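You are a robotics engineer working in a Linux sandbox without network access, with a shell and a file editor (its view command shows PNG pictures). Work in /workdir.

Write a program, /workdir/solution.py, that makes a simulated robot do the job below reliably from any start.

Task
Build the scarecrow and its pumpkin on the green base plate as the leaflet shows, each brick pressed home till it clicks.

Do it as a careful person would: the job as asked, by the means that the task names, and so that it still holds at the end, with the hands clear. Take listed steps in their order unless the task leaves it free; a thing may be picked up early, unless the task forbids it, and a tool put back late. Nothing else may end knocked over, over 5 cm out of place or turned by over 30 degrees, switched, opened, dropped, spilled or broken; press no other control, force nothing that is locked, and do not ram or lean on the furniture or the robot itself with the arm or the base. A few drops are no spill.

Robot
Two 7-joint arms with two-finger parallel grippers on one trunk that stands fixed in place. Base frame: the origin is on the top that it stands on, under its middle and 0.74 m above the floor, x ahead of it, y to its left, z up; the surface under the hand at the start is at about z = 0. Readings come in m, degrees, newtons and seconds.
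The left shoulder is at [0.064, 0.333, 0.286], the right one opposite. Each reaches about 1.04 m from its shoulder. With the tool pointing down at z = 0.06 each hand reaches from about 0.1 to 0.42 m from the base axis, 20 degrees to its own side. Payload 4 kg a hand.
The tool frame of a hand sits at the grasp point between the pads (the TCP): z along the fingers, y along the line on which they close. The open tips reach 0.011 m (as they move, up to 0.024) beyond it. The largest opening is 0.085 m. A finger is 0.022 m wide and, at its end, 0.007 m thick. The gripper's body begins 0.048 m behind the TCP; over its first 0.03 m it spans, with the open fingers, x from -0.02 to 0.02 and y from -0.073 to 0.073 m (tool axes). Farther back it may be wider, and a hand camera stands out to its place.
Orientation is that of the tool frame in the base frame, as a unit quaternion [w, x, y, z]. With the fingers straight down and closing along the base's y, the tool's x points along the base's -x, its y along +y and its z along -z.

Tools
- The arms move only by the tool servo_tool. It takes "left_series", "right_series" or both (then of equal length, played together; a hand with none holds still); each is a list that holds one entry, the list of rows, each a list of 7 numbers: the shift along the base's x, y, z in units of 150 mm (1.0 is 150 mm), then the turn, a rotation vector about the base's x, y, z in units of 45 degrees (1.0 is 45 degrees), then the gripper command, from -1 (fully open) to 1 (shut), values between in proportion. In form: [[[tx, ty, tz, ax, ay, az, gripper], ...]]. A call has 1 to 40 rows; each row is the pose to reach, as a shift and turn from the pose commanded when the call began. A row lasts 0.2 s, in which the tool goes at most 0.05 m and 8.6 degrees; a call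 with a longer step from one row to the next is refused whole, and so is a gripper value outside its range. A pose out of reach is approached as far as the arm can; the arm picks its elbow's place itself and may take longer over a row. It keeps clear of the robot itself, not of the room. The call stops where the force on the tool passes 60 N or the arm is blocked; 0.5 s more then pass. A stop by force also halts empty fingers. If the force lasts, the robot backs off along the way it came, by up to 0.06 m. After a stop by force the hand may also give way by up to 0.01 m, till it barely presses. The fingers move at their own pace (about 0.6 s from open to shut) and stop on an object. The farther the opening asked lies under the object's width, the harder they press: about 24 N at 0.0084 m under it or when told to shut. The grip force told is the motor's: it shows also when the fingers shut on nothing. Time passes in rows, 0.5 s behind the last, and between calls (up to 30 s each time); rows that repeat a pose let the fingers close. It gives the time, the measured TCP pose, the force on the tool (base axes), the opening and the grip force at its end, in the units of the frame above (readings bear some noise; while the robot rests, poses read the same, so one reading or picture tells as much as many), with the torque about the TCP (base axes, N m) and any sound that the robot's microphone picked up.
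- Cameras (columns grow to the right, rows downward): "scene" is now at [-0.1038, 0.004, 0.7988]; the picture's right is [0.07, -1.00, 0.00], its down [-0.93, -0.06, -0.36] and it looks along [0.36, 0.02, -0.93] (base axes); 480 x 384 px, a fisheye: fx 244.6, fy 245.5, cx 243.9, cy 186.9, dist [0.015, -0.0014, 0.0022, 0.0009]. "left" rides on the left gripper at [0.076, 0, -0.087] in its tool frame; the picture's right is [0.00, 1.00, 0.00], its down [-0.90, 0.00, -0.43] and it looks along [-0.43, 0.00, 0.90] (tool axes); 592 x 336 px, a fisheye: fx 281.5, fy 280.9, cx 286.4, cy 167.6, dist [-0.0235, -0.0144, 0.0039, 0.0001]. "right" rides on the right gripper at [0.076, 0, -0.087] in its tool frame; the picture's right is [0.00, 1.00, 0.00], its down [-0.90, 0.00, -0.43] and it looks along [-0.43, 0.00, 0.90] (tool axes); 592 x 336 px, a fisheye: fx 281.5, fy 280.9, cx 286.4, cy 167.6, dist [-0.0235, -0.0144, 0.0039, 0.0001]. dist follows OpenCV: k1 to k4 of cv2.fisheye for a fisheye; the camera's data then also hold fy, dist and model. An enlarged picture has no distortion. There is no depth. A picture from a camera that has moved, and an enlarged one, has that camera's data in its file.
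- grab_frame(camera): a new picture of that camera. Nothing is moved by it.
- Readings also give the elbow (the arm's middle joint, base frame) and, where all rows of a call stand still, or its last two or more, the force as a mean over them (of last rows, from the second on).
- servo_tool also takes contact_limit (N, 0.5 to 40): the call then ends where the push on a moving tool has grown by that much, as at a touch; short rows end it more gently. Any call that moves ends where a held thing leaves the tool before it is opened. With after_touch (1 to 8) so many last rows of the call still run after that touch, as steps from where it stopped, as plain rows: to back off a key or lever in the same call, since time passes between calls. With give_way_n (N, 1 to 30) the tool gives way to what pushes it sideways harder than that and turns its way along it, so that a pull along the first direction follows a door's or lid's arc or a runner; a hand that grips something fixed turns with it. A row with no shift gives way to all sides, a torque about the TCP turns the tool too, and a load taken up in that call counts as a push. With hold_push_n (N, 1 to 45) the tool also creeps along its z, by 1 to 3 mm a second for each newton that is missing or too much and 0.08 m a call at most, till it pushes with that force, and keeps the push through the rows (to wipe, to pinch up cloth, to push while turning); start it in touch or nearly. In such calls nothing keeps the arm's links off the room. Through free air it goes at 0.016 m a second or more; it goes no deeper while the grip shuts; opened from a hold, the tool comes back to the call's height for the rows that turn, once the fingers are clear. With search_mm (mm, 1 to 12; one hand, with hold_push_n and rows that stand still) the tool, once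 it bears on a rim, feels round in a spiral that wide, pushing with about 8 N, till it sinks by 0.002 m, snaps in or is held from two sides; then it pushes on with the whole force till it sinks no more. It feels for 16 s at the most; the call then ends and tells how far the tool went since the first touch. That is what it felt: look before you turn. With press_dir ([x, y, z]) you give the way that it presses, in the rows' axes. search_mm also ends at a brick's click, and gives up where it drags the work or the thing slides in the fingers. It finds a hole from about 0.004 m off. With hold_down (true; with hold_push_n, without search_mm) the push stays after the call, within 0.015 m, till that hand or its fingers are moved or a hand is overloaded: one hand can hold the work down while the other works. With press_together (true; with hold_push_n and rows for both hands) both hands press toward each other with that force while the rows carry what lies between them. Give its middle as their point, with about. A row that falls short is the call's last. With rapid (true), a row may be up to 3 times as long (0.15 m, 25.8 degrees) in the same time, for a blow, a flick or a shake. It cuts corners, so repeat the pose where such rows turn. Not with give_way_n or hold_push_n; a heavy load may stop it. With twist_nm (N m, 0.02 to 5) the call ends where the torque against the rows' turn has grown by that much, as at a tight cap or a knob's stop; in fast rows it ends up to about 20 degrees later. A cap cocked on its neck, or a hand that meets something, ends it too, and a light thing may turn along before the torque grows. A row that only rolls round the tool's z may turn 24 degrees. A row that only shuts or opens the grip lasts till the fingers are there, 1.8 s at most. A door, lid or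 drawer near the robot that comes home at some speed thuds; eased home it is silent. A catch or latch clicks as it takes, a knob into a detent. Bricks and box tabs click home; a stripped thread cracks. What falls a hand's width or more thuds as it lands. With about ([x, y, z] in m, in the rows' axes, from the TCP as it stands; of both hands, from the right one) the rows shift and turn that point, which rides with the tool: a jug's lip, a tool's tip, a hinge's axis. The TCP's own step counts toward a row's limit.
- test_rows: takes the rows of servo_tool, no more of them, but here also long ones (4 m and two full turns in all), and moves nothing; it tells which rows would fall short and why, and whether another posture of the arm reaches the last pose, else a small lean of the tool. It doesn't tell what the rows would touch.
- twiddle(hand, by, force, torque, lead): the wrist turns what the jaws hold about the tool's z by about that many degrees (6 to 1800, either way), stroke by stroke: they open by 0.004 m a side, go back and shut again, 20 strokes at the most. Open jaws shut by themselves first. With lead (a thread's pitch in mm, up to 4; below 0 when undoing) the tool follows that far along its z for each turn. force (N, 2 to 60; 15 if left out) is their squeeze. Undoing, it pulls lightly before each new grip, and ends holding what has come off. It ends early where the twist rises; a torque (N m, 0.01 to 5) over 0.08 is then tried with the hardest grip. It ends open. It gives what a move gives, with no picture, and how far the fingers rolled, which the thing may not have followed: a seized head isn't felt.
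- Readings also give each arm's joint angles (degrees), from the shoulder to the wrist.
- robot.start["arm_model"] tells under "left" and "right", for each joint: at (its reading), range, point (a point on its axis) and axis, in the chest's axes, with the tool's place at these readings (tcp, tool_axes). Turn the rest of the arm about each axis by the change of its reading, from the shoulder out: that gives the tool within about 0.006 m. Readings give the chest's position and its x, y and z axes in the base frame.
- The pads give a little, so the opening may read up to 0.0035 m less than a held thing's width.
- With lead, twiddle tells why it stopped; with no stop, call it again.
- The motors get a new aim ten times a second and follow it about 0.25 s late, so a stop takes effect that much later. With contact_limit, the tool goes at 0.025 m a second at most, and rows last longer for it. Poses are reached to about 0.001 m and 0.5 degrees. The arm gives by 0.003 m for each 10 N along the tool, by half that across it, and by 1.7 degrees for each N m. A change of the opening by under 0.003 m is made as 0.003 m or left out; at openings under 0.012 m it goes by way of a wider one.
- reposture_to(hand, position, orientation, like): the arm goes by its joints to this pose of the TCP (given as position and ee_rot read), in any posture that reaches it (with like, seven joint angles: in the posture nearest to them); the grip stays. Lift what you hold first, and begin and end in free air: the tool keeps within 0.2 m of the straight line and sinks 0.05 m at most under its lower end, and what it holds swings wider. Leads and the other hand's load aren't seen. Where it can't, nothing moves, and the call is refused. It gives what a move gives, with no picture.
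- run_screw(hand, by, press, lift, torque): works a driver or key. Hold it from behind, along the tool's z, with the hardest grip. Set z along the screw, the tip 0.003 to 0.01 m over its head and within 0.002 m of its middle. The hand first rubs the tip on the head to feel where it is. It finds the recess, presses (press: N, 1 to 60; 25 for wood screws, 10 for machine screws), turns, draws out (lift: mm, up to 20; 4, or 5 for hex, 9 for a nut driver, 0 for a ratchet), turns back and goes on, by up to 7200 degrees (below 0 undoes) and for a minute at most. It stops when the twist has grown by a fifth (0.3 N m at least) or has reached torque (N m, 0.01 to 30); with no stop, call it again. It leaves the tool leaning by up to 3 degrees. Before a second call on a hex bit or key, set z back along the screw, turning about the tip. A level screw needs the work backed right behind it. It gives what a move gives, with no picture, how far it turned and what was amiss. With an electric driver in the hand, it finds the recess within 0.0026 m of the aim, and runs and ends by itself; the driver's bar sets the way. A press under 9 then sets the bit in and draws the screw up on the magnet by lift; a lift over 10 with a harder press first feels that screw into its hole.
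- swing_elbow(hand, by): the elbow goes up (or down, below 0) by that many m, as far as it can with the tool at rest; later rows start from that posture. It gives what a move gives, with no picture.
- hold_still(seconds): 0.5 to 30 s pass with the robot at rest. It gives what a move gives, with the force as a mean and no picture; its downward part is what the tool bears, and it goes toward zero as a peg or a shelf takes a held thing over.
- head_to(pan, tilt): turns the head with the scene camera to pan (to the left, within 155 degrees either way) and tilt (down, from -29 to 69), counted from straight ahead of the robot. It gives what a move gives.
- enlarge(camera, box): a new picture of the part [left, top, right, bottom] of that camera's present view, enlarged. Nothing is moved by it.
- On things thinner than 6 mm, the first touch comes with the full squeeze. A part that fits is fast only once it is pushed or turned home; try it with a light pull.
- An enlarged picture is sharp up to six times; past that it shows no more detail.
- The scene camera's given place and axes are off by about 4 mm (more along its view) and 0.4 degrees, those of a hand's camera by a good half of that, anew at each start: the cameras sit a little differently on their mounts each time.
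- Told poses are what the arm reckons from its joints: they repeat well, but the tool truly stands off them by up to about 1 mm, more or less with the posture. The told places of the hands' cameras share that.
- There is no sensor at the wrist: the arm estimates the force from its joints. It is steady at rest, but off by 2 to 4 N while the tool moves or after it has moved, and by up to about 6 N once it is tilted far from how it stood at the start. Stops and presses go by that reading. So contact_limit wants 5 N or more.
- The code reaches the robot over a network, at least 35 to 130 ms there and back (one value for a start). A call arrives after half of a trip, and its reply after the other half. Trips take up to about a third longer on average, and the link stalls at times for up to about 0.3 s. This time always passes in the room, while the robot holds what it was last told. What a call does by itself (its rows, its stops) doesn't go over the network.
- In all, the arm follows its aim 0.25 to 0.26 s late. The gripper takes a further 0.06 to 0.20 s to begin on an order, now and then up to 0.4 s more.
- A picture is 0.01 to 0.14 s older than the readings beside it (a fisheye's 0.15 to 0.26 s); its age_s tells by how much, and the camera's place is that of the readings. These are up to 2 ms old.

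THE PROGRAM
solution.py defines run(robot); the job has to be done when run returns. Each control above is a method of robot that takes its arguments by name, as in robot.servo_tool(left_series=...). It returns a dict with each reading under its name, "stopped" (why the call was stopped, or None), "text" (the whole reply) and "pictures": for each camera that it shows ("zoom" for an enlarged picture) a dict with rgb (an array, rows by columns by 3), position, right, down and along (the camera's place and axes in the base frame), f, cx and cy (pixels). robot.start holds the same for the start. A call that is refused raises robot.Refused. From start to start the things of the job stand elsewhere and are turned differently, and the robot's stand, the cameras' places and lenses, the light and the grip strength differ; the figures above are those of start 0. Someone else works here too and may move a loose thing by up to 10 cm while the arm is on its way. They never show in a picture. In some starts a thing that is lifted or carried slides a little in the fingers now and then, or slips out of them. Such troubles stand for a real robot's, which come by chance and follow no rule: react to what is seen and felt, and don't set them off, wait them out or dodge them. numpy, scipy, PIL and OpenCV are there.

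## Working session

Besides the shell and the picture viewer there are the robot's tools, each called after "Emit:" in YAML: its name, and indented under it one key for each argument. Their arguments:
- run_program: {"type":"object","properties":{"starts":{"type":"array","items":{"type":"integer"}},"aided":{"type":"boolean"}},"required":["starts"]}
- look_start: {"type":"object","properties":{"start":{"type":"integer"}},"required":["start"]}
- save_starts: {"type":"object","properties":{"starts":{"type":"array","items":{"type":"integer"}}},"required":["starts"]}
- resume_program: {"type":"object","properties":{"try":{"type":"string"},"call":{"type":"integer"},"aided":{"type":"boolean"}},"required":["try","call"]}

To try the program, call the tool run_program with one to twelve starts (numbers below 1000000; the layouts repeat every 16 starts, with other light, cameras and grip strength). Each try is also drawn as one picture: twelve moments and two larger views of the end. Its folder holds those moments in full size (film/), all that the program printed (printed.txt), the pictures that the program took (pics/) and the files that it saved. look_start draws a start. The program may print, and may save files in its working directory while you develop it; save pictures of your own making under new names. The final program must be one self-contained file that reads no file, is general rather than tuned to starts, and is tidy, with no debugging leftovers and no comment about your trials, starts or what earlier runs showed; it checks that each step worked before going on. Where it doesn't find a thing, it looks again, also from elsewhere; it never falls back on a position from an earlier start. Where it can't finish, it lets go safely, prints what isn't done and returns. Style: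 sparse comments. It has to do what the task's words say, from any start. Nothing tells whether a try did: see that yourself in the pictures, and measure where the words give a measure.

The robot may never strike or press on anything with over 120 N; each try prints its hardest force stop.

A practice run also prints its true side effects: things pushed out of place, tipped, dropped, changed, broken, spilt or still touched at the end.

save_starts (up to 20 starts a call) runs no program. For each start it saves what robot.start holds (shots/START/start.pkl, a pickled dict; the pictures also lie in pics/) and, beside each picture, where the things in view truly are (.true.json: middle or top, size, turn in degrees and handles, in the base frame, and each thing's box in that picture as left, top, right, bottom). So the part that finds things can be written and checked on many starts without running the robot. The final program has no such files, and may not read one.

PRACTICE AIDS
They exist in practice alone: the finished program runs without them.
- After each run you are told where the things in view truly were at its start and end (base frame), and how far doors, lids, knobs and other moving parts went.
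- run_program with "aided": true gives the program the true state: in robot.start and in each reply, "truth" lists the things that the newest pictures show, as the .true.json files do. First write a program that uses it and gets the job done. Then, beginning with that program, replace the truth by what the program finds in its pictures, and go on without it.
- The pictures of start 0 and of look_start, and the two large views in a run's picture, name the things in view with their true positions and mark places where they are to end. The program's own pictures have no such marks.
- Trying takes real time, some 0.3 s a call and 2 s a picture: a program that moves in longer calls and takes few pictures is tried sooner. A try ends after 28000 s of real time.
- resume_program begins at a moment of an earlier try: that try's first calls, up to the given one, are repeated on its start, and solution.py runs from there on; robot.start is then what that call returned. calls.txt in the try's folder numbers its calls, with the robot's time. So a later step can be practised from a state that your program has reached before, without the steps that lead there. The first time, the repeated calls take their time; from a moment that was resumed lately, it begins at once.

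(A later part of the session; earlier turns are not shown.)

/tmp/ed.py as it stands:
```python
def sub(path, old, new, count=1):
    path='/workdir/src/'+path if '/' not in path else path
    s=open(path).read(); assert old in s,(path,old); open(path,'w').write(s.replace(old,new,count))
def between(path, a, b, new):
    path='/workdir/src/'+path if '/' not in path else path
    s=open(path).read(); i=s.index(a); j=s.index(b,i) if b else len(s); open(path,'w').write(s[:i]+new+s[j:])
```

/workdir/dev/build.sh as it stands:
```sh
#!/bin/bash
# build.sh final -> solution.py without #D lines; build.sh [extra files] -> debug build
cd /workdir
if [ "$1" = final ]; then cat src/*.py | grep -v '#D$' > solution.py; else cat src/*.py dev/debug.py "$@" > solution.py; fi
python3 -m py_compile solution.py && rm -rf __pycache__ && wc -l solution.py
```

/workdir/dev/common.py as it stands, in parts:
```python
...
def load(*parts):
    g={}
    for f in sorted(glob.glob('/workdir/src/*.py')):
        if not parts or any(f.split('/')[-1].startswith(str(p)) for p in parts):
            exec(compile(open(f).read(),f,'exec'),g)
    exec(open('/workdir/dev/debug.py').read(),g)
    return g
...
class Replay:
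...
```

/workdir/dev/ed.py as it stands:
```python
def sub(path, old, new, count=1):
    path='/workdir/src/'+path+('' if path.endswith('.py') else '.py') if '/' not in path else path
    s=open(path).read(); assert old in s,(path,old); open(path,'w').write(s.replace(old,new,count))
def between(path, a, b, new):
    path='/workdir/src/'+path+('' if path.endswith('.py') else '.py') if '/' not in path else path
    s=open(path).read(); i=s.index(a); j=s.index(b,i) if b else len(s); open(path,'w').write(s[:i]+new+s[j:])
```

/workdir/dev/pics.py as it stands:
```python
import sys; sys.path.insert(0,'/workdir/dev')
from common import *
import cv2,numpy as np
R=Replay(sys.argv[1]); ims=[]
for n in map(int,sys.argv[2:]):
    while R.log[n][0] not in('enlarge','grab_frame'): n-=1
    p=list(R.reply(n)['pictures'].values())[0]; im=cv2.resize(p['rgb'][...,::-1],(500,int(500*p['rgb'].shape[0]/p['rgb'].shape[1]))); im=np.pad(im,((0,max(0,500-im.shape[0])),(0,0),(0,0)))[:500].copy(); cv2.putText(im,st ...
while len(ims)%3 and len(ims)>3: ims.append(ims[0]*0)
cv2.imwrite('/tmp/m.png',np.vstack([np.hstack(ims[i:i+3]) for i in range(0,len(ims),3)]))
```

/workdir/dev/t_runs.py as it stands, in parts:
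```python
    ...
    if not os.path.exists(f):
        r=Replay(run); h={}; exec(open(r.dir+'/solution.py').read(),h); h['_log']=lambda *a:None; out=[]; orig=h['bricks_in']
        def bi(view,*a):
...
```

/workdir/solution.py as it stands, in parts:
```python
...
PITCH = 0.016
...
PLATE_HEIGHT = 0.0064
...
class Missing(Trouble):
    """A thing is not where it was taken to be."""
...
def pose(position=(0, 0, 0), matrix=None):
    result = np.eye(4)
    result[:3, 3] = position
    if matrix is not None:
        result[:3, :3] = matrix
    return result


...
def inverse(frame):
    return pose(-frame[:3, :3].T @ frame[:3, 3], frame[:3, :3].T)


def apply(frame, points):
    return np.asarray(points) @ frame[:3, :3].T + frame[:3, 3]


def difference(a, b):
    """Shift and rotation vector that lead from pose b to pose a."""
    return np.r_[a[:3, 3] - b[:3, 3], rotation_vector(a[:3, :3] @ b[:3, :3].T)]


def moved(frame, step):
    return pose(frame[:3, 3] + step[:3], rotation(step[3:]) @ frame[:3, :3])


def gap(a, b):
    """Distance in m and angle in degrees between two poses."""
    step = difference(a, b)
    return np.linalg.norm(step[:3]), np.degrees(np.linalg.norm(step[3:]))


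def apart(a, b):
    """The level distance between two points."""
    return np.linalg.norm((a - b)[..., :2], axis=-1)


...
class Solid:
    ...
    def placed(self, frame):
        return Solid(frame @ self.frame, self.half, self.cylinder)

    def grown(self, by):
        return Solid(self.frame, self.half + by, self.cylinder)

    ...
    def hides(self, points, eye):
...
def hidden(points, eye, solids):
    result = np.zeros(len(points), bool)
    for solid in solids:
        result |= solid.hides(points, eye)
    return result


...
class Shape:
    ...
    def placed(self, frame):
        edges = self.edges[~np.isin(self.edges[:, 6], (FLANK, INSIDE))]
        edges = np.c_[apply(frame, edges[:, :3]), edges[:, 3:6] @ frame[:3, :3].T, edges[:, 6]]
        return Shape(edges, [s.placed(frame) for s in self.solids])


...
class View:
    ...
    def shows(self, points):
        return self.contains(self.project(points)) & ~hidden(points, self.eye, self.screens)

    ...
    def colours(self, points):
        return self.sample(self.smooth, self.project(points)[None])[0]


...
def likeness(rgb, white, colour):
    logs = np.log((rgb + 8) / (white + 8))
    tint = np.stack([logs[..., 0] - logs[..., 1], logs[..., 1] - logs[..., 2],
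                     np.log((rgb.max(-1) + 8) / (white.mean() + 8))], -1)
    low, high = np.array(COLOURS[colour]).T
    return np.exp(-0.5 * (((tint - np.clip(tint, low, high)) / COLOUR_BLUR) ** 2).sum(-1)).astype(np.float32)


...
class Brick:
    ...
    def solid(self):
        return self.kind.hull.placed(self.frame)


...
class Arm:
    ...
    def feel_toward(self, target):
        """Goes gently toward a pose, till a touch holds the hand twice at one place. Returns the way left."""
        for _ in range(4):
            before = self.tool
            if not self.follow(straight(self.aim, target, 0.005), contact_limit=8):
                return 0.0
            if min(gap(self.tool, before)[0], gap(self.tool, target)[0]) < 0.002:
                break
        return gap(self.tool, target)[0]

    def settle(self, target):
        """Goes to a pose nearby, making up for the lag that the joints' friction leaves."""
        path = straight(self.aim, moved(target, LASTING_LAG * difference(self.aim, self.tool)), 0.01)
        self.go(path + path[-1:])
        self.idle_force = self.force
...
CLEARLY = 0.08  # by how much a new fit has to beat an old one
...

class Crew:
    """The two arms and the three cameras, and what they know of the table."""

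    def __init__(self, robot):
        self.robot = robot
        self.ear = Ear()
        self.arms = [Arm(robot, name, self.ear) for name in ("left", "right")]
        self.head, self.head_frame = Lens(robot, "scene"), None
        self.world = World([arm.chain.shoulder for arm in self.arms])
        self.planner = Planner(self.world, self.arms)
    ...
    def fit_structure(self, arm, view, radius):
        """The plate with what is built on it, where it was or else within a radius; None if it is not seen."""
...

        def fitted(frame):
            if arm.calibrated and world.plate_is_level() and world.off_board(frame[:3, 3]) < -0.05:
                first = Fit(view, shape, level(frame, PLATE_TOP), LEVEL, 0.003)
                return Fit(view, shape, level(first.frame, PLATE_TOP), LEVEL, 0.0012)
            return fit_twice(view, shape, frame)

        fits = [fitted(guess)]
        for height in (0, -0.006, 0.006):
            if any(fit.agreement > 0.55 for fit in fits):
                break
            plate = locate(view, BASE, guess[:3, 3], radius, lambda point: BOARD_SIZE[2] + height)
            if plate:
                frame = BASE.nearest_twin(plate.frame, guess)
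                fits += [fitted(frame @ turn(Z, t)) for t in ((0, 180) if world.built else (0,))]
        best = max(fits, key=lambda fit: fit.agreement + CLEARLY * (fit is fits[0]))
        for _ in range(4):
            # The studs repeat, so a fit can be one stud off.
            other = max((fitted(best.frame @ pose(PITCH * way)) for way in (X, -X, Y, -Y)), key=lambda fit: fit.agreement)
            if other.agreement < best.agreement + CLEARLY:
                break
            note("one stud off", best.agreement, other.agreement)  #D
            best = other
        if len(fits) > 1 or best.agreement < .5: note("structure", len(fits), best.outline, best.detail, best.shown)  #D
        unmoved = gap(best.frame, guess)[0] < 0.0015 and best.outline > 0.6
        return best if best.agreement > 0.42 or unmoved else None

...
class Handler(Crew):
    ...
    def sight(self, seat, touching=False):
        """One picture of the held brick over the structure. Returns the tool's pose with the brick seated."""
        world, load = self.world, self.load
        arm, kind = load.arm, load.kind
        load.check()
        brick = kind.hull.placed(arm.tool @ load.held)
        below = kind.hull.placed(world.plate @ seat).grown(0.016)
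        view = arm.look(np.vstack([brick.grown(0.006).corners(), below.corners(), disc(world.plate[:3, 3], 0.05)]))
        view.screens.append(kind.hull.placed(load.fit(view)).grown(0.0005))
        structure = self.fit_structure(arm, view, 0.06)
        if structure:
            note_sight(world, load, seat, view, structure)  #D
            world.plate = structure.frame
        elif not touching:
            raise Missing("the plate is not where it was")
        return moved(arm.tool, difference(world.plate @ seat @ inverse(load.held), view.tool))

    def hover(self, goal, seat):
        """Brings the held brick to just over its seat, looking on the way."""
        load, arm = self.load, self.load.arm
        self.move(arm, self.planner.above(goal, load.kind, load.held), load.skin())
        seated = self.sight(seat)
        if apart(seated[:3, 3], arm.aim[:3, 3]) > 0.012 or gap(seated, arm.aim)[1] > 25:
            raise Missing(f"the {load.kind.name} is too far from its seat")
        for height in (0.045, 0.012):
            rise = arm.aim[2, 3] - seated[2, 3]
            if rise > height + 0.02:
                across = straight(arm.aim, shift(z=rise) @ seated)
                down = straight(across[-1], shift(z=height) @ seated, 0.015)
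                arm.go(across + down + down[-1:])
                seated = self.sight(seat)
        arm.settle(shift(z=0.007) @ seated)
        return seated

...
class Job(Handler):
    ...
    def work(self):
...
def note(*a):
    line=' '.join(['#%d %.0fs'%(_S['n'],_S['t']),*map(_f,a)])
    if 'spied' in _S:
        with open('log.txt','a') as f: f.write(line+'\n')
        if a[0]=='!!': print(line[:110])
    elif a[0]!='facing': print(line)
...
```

```bash
cd /workdir; export OMP_NUM_THREADS=1 OPENBLAS_NUM_THREADS=1; cat > /tmp/e.py <<'E'
import sys; sys.path.insert(0,'/workdir/dev')
from ed import *
sub('60_crew','''class Crew:
''','''def greener(view, shape, new, old):
    """From -1 to 1: whether the green of the plate lies in a picture as a new pose has it, or as the old one."""
    points = apply(old, np.mgrid[-0.085:0.086:0.0034, -0.068:0.069:0.0034, -PLATE_HEIGHT:1].reshape(3, -1).T)
    points = points[view.shows(points)]

    def expected(frame):
        plate, *bricks = (solid.placed(frame) for solid in shape.solids)
        return 1.0 * (plate.grown(0.0005).hides(points, view.eye) & ~hidden(points, view.eye, bricks))

    if len(points) == 0:
        return 0.0
    change = expected(new) - expected(old)
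    return change @ (2 * likeness(view.colours(points), view.white, "green") - 1) / max(np.abs(change).sum(), 20)


class Crew:
''')
E
python3 /tmp/e.py; dev/build.sh
cat > dev/t_alias.py <<'E'
import sys; sys.path.insert(0,'/workdir/dev')
from common import *
import numpy as np, io, contextlib
new=load()
for run in sys.argv[1:]:
    r=Replay(run); g={}
    exec(open(r.dir+'/solution.py').read(),g); g['_log']=lambda *a:None
    orig=g['Crew'].fit_structure; rows=[]
    def fs(self,arm,view,radius):
        f=orig(self,arm,view,radius)
        if f:
            for k,w in enumerate((g['X'],-g['X'],g['Y'],-g['Y'])):
                fr=f.frame@g['pose'](.016*w)
                o=g['Fit'](view,f.shape,g['Fit'](view,f.shape,fr,g['LEVEL'],.003).frame,g['LEVEL'],.0012)
                rows.append((r.n,len(self.world.built),k,f.agreement,o.agreement-f.agreement,new['greener'](view,f.shape,o.frame,f.frame)))
        return f
    g['Crew'].fit_structure=fs
    J=g['Job'](r)
    try:
        with contextlib.redirect_stdout(io.StringIO()): J.work()
    except Exception as e: print('ended',repr(e)[:80])
    a=np.array(rows); np.save(f'/tmp/alias_{run}.npy',a); d=a[:,4]+.3*a[:,5]
    print(run,len(a),'vote max %.2f med %.2f'%(a[:,5].max(),np.median(a[:,5])),[tuple(np.round(x,2).tolist()) for x in a[np.argsort(-d)[:3]]],flush=True)
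E
(timeout 570 python3 dev/t_alias.py 047_start154 047_start145 047_start146 > /tmp/a1.txt 2>&1 &  timeout 570 python3 dev/t_alias.py 047_start147 047_start148 047_start152 > /tmp/a2.txt 2>&1; wait); cat /tmp/a1.txt /tmp/a2.txt
```

```text
2476 solution.py
047_start154 184 vote max 1.00 med -0.81 [(93.0, 0.0, 3.0, 0.88, -0.07, 1.0), (87.0, 0.0, 3.0, 0.89, -0.17, 1.0), (494.0, 12.0, 0.0, 0.6, -0.13, -0.1)]
047_start145 176 vote max -0.21 med -0.87 [(444.0, 12.0, 0.0, 0.58, -0.05, -0.47), (451.0, 12.0, 0.0, 0.55, -0.14, -0.21), (290.0, 7.0, 0.0, 0.66, -0.05, -0.56)]
047_start146 184 vote max 0.30 med -0.85 [(417.0, 11.0, 1.0, 0.64, 0.0, 0.3), (53.0, 0.0, 0.0, 0.83, 0.01, 0.2), (46.0, 0.0, 0.0, 0.85, -0.03, -0.05)]
047_start147 180 vote max 0.00 med -0.86 [(48.0, 0.0, 0.0, 0.92, 0.0, 0.0), (57.0, 0.0, 0.0, 0.93, 0.0, 0.0), (46.0, 0.0, 0.0, 0.94, -0.03, -0.15)]
047_start148 168 vote max 0.31 med -0.79 [(44.0, 0.0, 2.0, 0.92, -0.2, 0.31), (431.0, 12.0, 1.0, 0.67, -0.18, -0.09), (431.0, 12.0, 0.0, 0.67, -0.21, -0.04)]
047_start152 192 vote max -0.32 med -0.86 [(218.0, 5.0, 1.0, 0.81, -0.07, -0.33), (608.0, 12.0, 0.0, 0.57, -0.12, -0.32), (220.0, 5.0, 1.0, 0.82, -0.05, -0.63)]
```

```bash
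cd /workdir; export OMP_NUM_THREADS=1 OPENBLAS_NUM_THREADS=1; python3 dev/pics.py 047_start146 417 53 46; cp /tmp/m.png /tmp/m1.png; python3 dev/pics.py 047_start147 48 57 46; cp /tmp/m.png /tmp/m2.png;  python3 dev/pics.py 047_start148 44 431 46; python3 - <<'E'
import cv2,numpy as np
cv2.imwrite('/tmp/m.png',np.vstack([cv2.imread(f'/tmp/{n}.png') for n in ('m1','m2','m')]))
import glob
a=np.vstack([np.load(f) for f in glob.glob('/tmp/alias_*.npy')])
print(np.percentile(a[:,5],[50,75,90,95,98,99]), np.percentile(a[:,4],[50,75,90,95,98,99]))
for r in ('146','147','148'):
    a=np.load(f'/tmp/alias_047_start{r}.npy'); print(r); print(a[a[:,5]>-.3].round(2))
E
```

```text
[-0.83944272 -0.72898953 -0.62527187 -0.55923067 -0.41923953 -0.08149395] [-0.3556706  -0.26031568 -0.16531216 -0.11884467 -0.06857604 -0.05114392]
146
[[ 4.40e+01  0.00e+00  0.00e+00  8.90e-01 -9.00e-02 -6.00e-02]
 [ 4.60e+01  0.00e+00  0.00e+00  8.50e-01 -3.00e-02 -5.00e-02]
 [ 5.30e+01  0.00e+00  0.00e+00  8.30e-01  1.00e-02  2.00e-01]
 [ 5.30e+01  0.00e+00  1.00e+00  8.30e-01 -2.20e-01  0.00e+00]
 [ 4.17e+02  1.10e+01  1.00e+00  6.40e-01  0.00e+00  3.00e-01]
 [ 4.53e+02  1.20e+01  0.00e+00  6.00e-01 -1.60e-01 -2.40e-01]]
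147
[[ 4.6e+01  0.0e+00  0.0e+00  9.4e-01 -3.0e-02 -1.5e-01]
 [ 4.8e+01  0.0e+00  0.0e+00  9.2e-01  0.0e+00  0.0e+00]
 [ 5.7e+01  0.0e+00  0.0e+00  9.3e-01  0.0e+00  0.0e+00]]
148
[[ 4.40e+01  0.00e+00  2.00e+00  9.20e-01 -2.00e-01  3.10e-01]
 [ 4.31e+02  1.20e+01  0.00e+00  6.70e-01 -2.10e-01 -4.00e-02]
 [ 4.31e+02  1.20e+01  1.00e+00  6.70e-01 -1.80e-01 -9.00e-02]]
```

View /tmp/m.png

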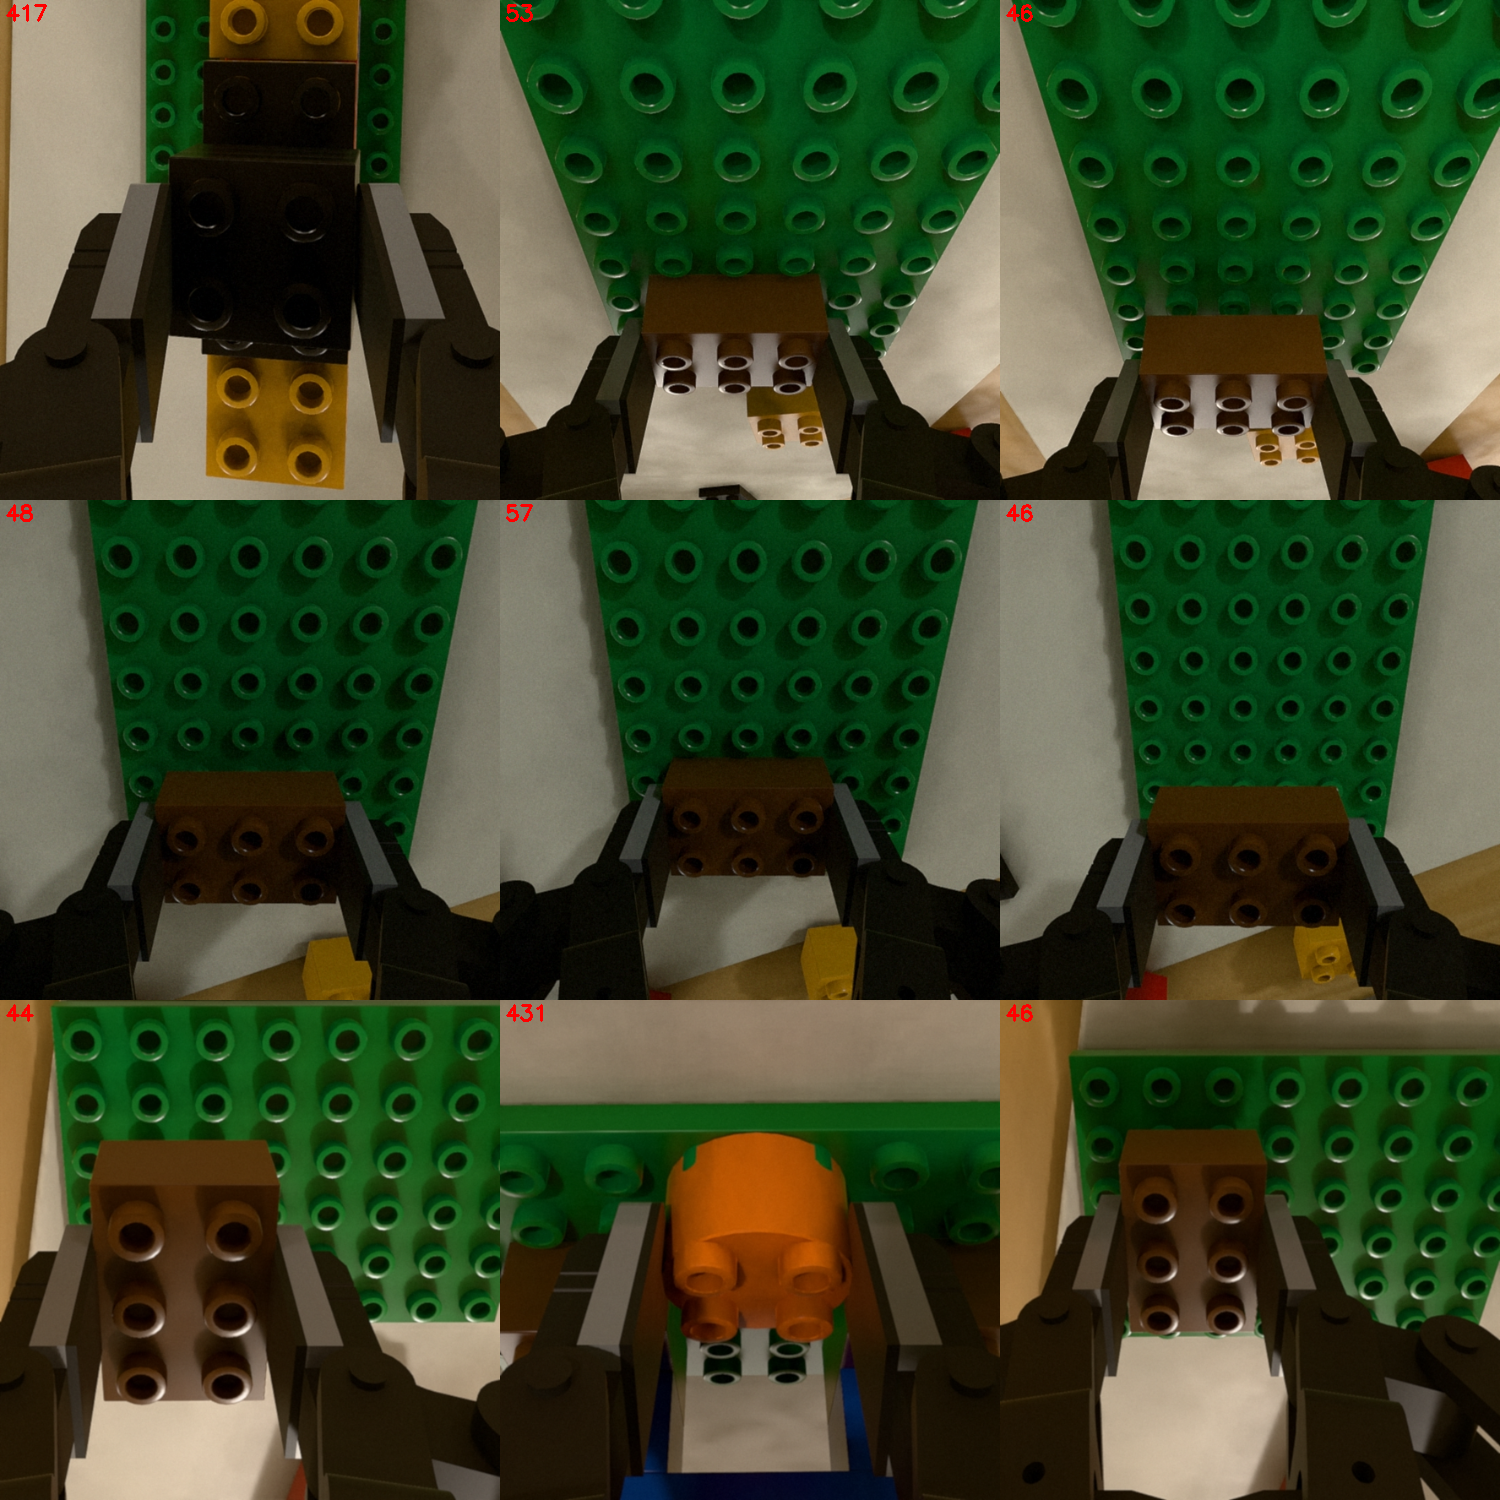

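```bash
cd /workdir; export OMP_NUM_THREADS=1 OPENBLAS_NUM_THREADS=1; cat > /tmp/e.py <<'E'
import sys; sys.path.insert(0,'/workdir/dev')
from ed import *
between('60_crew','''        for _ in range(4):
            # The studs repeat''','''        if len(fits) > 1 or best''','''        for _ in range(4):
            # The studs repeat, so a fit can be one stud off.
            shifted = [best.frame @ pose(PITCH * way) for way in (X, -X, Y, -Y)]
            votes = [greener(view, shape, frame, best.frame) for frame in shifted]
            if max(votes) < 0.45:
                break
            other = fitted(shifted[np.argmax(votes)])
            note("one stud off?", votes, best.agreement, other.agreement)  #D
            if other.agreement + 0.3 * max(votes) < best.agreement + CLEARLY:
                break
            best = other
''')
sub('70_job','''        return moved(arm.tool, difference(world.plate @ seat @ inverse(load.held), view.tool))
''','''        seated = moved(arm.tool, difference(world.plate @ seat @ inverse(load.held), view.tool))
        if not touching and (apart(seated[:3, 3], arm.aim[:3, 3]) > 0.012 or gap(seated, arm.aim)[1] > 25):
            raise Missing(f"the {kind.name} is too far from its seat")
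        return seated
''')
sub('70_job','''        if apart(seated[:3, 3], arm.aim[:3, 3]) > 0.012 or gap(seated, arm.aim)[1] > 25:
            raise Missing(f"the {load.kind.name} is too far from its seat")
        for height''','''        for height''')
E
python3 /tmp/e.py; dev/build.sh
cat > dev/t_alias2.py <<'E'
"start fit_structure from poses that are 0..2 studs off; count how often it comes back"
import sys; sys.path.insert(0,'/workdir/dev')
from common import *
import numpy as np, io, contextlib
new=load(); new['_log']=lambda *a:None
for run in sys.argv[1:]:
    r=Replay(run); g={}
    exec(open(r.dir+'/solution.py').read(),g); g['_log']=lambda *a:None
    orig=g['Crew'].fit_structure; rows=[]; rng=np.random.default_rng(0)
    def fs(self,arm,view,radius):
        before=self.world.plate
        f=orig(self,arm,view,radius)
        if f:
            out=[]
            for off in ((0,0),[(1,0),(-1,0),(0,1),(0,-1)][rng.integers(4)],[(1,1),(-1,1),(2,0),(0,-2),(-1,-1)][rng.integers(5)]):
                self.world.plate=f.frame@g['shift'](off[0]*.016,off[1]*.016)
                q=new['Crew'].fit_structure(self,arm,view,radius)
                out.append(-1 if q is None else g['gap'](q.frame,f.frame)[0]*1e3)
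            rows.append((r.n,len(self.world.built),*out))
        self.world.plate=before
        return f
    g['Crew'].fit_structure=fs
    J=g['Job'](r)
    try:
        with contextlib.redirect_stdout(io.StringIO()): J.work()
    except Exception as e: print('ended',repr(e)[:80])
    a=np.array(rows)
    print(run,len(a),[('ok %d none %d'%(((a[:,k]>=0)&(a[:,k]<2)).sum(),(a[:,k]<0).sum()),[(int(x[0]),int(x[1]),int(x[k])) for x in a if x[k]>=2]) for k in (2,3,4)],flush=True)
E
(timeout 575 python3 dev/t_alias2.py 047_start154 047_start150 > /tmp/a1.txt 2>&1 &  timeout 575 python3 dev/t_alias2.py 047_start146 047_start153 > /tmp/a2.txt 2>&1; wait); cat /tmp/a1.txt /tmp/a2.txt
```

```text
2481 solution.py
047_start154 46 [('ok 44 none 0', [(87, 0, 15), (93, 0, 15)]), ('ok 41 none 0', [(87, 0, 15), (93, 0, 15), (379, 8, 47), (487, 12, 32), (494, 12, 15)]), ('ok 41 none 0', [(87, 0, 15), (93, 0, 15), (229, 4, 32), (379, 8, 47), (494, 12, 15)])]
047_start150 44 [('ok 44 none 0', []), ('ok 44 none 0', []), ('ok 40 none 2', [(431, 12, 31), (439, 12, 16)])]
047_start146 46 [('ok 46 none 0', []), ('ok 41 none 0', [(46, 0, 16), (53, 0, 15), (417, 11, 32), (424, 11, 16), (453, 12, 15)]), ('ok 36 none 2', [(44, 0, 16), (46, 0, 16), (53, 0, 15), (79, 1, 32), (208, 4, 32), (417, 11, 15), (424, 11, 48), (453, 12, 15)])]
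047_start153 45 [('ok 45 none 0', []), ('ok 42 none 1', [(61, 0, 16), (72, 0, 16)]), ('ok 41 none 2', [(221, 4, 31), (533, 12, 16)])]
```

```bash
cd /workdir; export OMP_NUM_THREADS=1 OPENBLAS_NUM_THREADS=1; cat > /tmp/e.py <<'E'
import sys; sys.path.insert(0,'/workdir/dev')
from ed import *
between('60_crew','''        for _ in range(4):
            # The studs repeat''','''        if len(fits) > 1 or best''','''        for _ in range(4):
            # The studs repeat, so a fit can be one stud off.
            shifted = [best.frame @ pose(PITCH * way) for way in (X, -X, Y, -Y)]
            votes = [greener(view, shape, frame, best.frame) for frame in shifted]
            rivals = [(fitted(frame), 0.3 * vote) for frame, vote in zip(shifted, votes) if vote > 0.45]
            rival, bonus = max(rivals, key=lambda entry: entry[0].agreement + entry[1], default=(best, 0))
            if rival.agreement + bonus < best.agreement + CLEARLY:
                break
            note("one stud off", votes, best.agreement, rival.agreement)  #D
            best = rival
''')
E
python3 /tmp/e.py; dev/build.sh
(timeout 575 python3 dev/t_alias2.py 047_start154 047_start150 > /tmp/a1.txt 2>&1 &  timeout 575 python3 dev/t_alias2.py 047_start146 047_start153 > /tmp/a2.txt 2>&1; wait); cat /tmp/a1.txt /tmp/a2.txt
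```

```text
2480 solution.py
047_start154 46 [('ok 44 none 0', [(87, 0, 15), (93, 0, 15)]), ('ok 41 none 0', [(87, 0, 15), (93, 0, 15), (379, 8, 47), (487, 12, 32), (494, 12, 15)]), ('ok 41 none 0', [(87, 0, 15), (93, 0, 15), (229, 4, 32), (379, 8, 47), (494, 12, 15)])]
047_start150 44 [('ok 44 none 0', []), ('ok 44 none 0', []), ('ok 40 none 2', [(431, 12, 31), (439, 12, 16)])]
047_start146 46 [('ok 46 none 0', []), ('ok 41 none 0', [(46, 0, 16), (53, 0, 15), (417, 11, 32), (424, 11, 16), (453, 12, 15)]), ('ok 37 none 2', [(44, 0, 16), (46, 0, 16), (79, 1, 32), (208, 4, 32), (417, 11, 15), (424, 11, 48), (453, 12, 15)])]
047_start153 45 [('ok 45 none 0', []), ('ok 42 none 1', [(61, 0, 16), (72, 0, 16)]), ('ok 41 none 2', [(221, 4, 31), (533, 12, 16)])]
```

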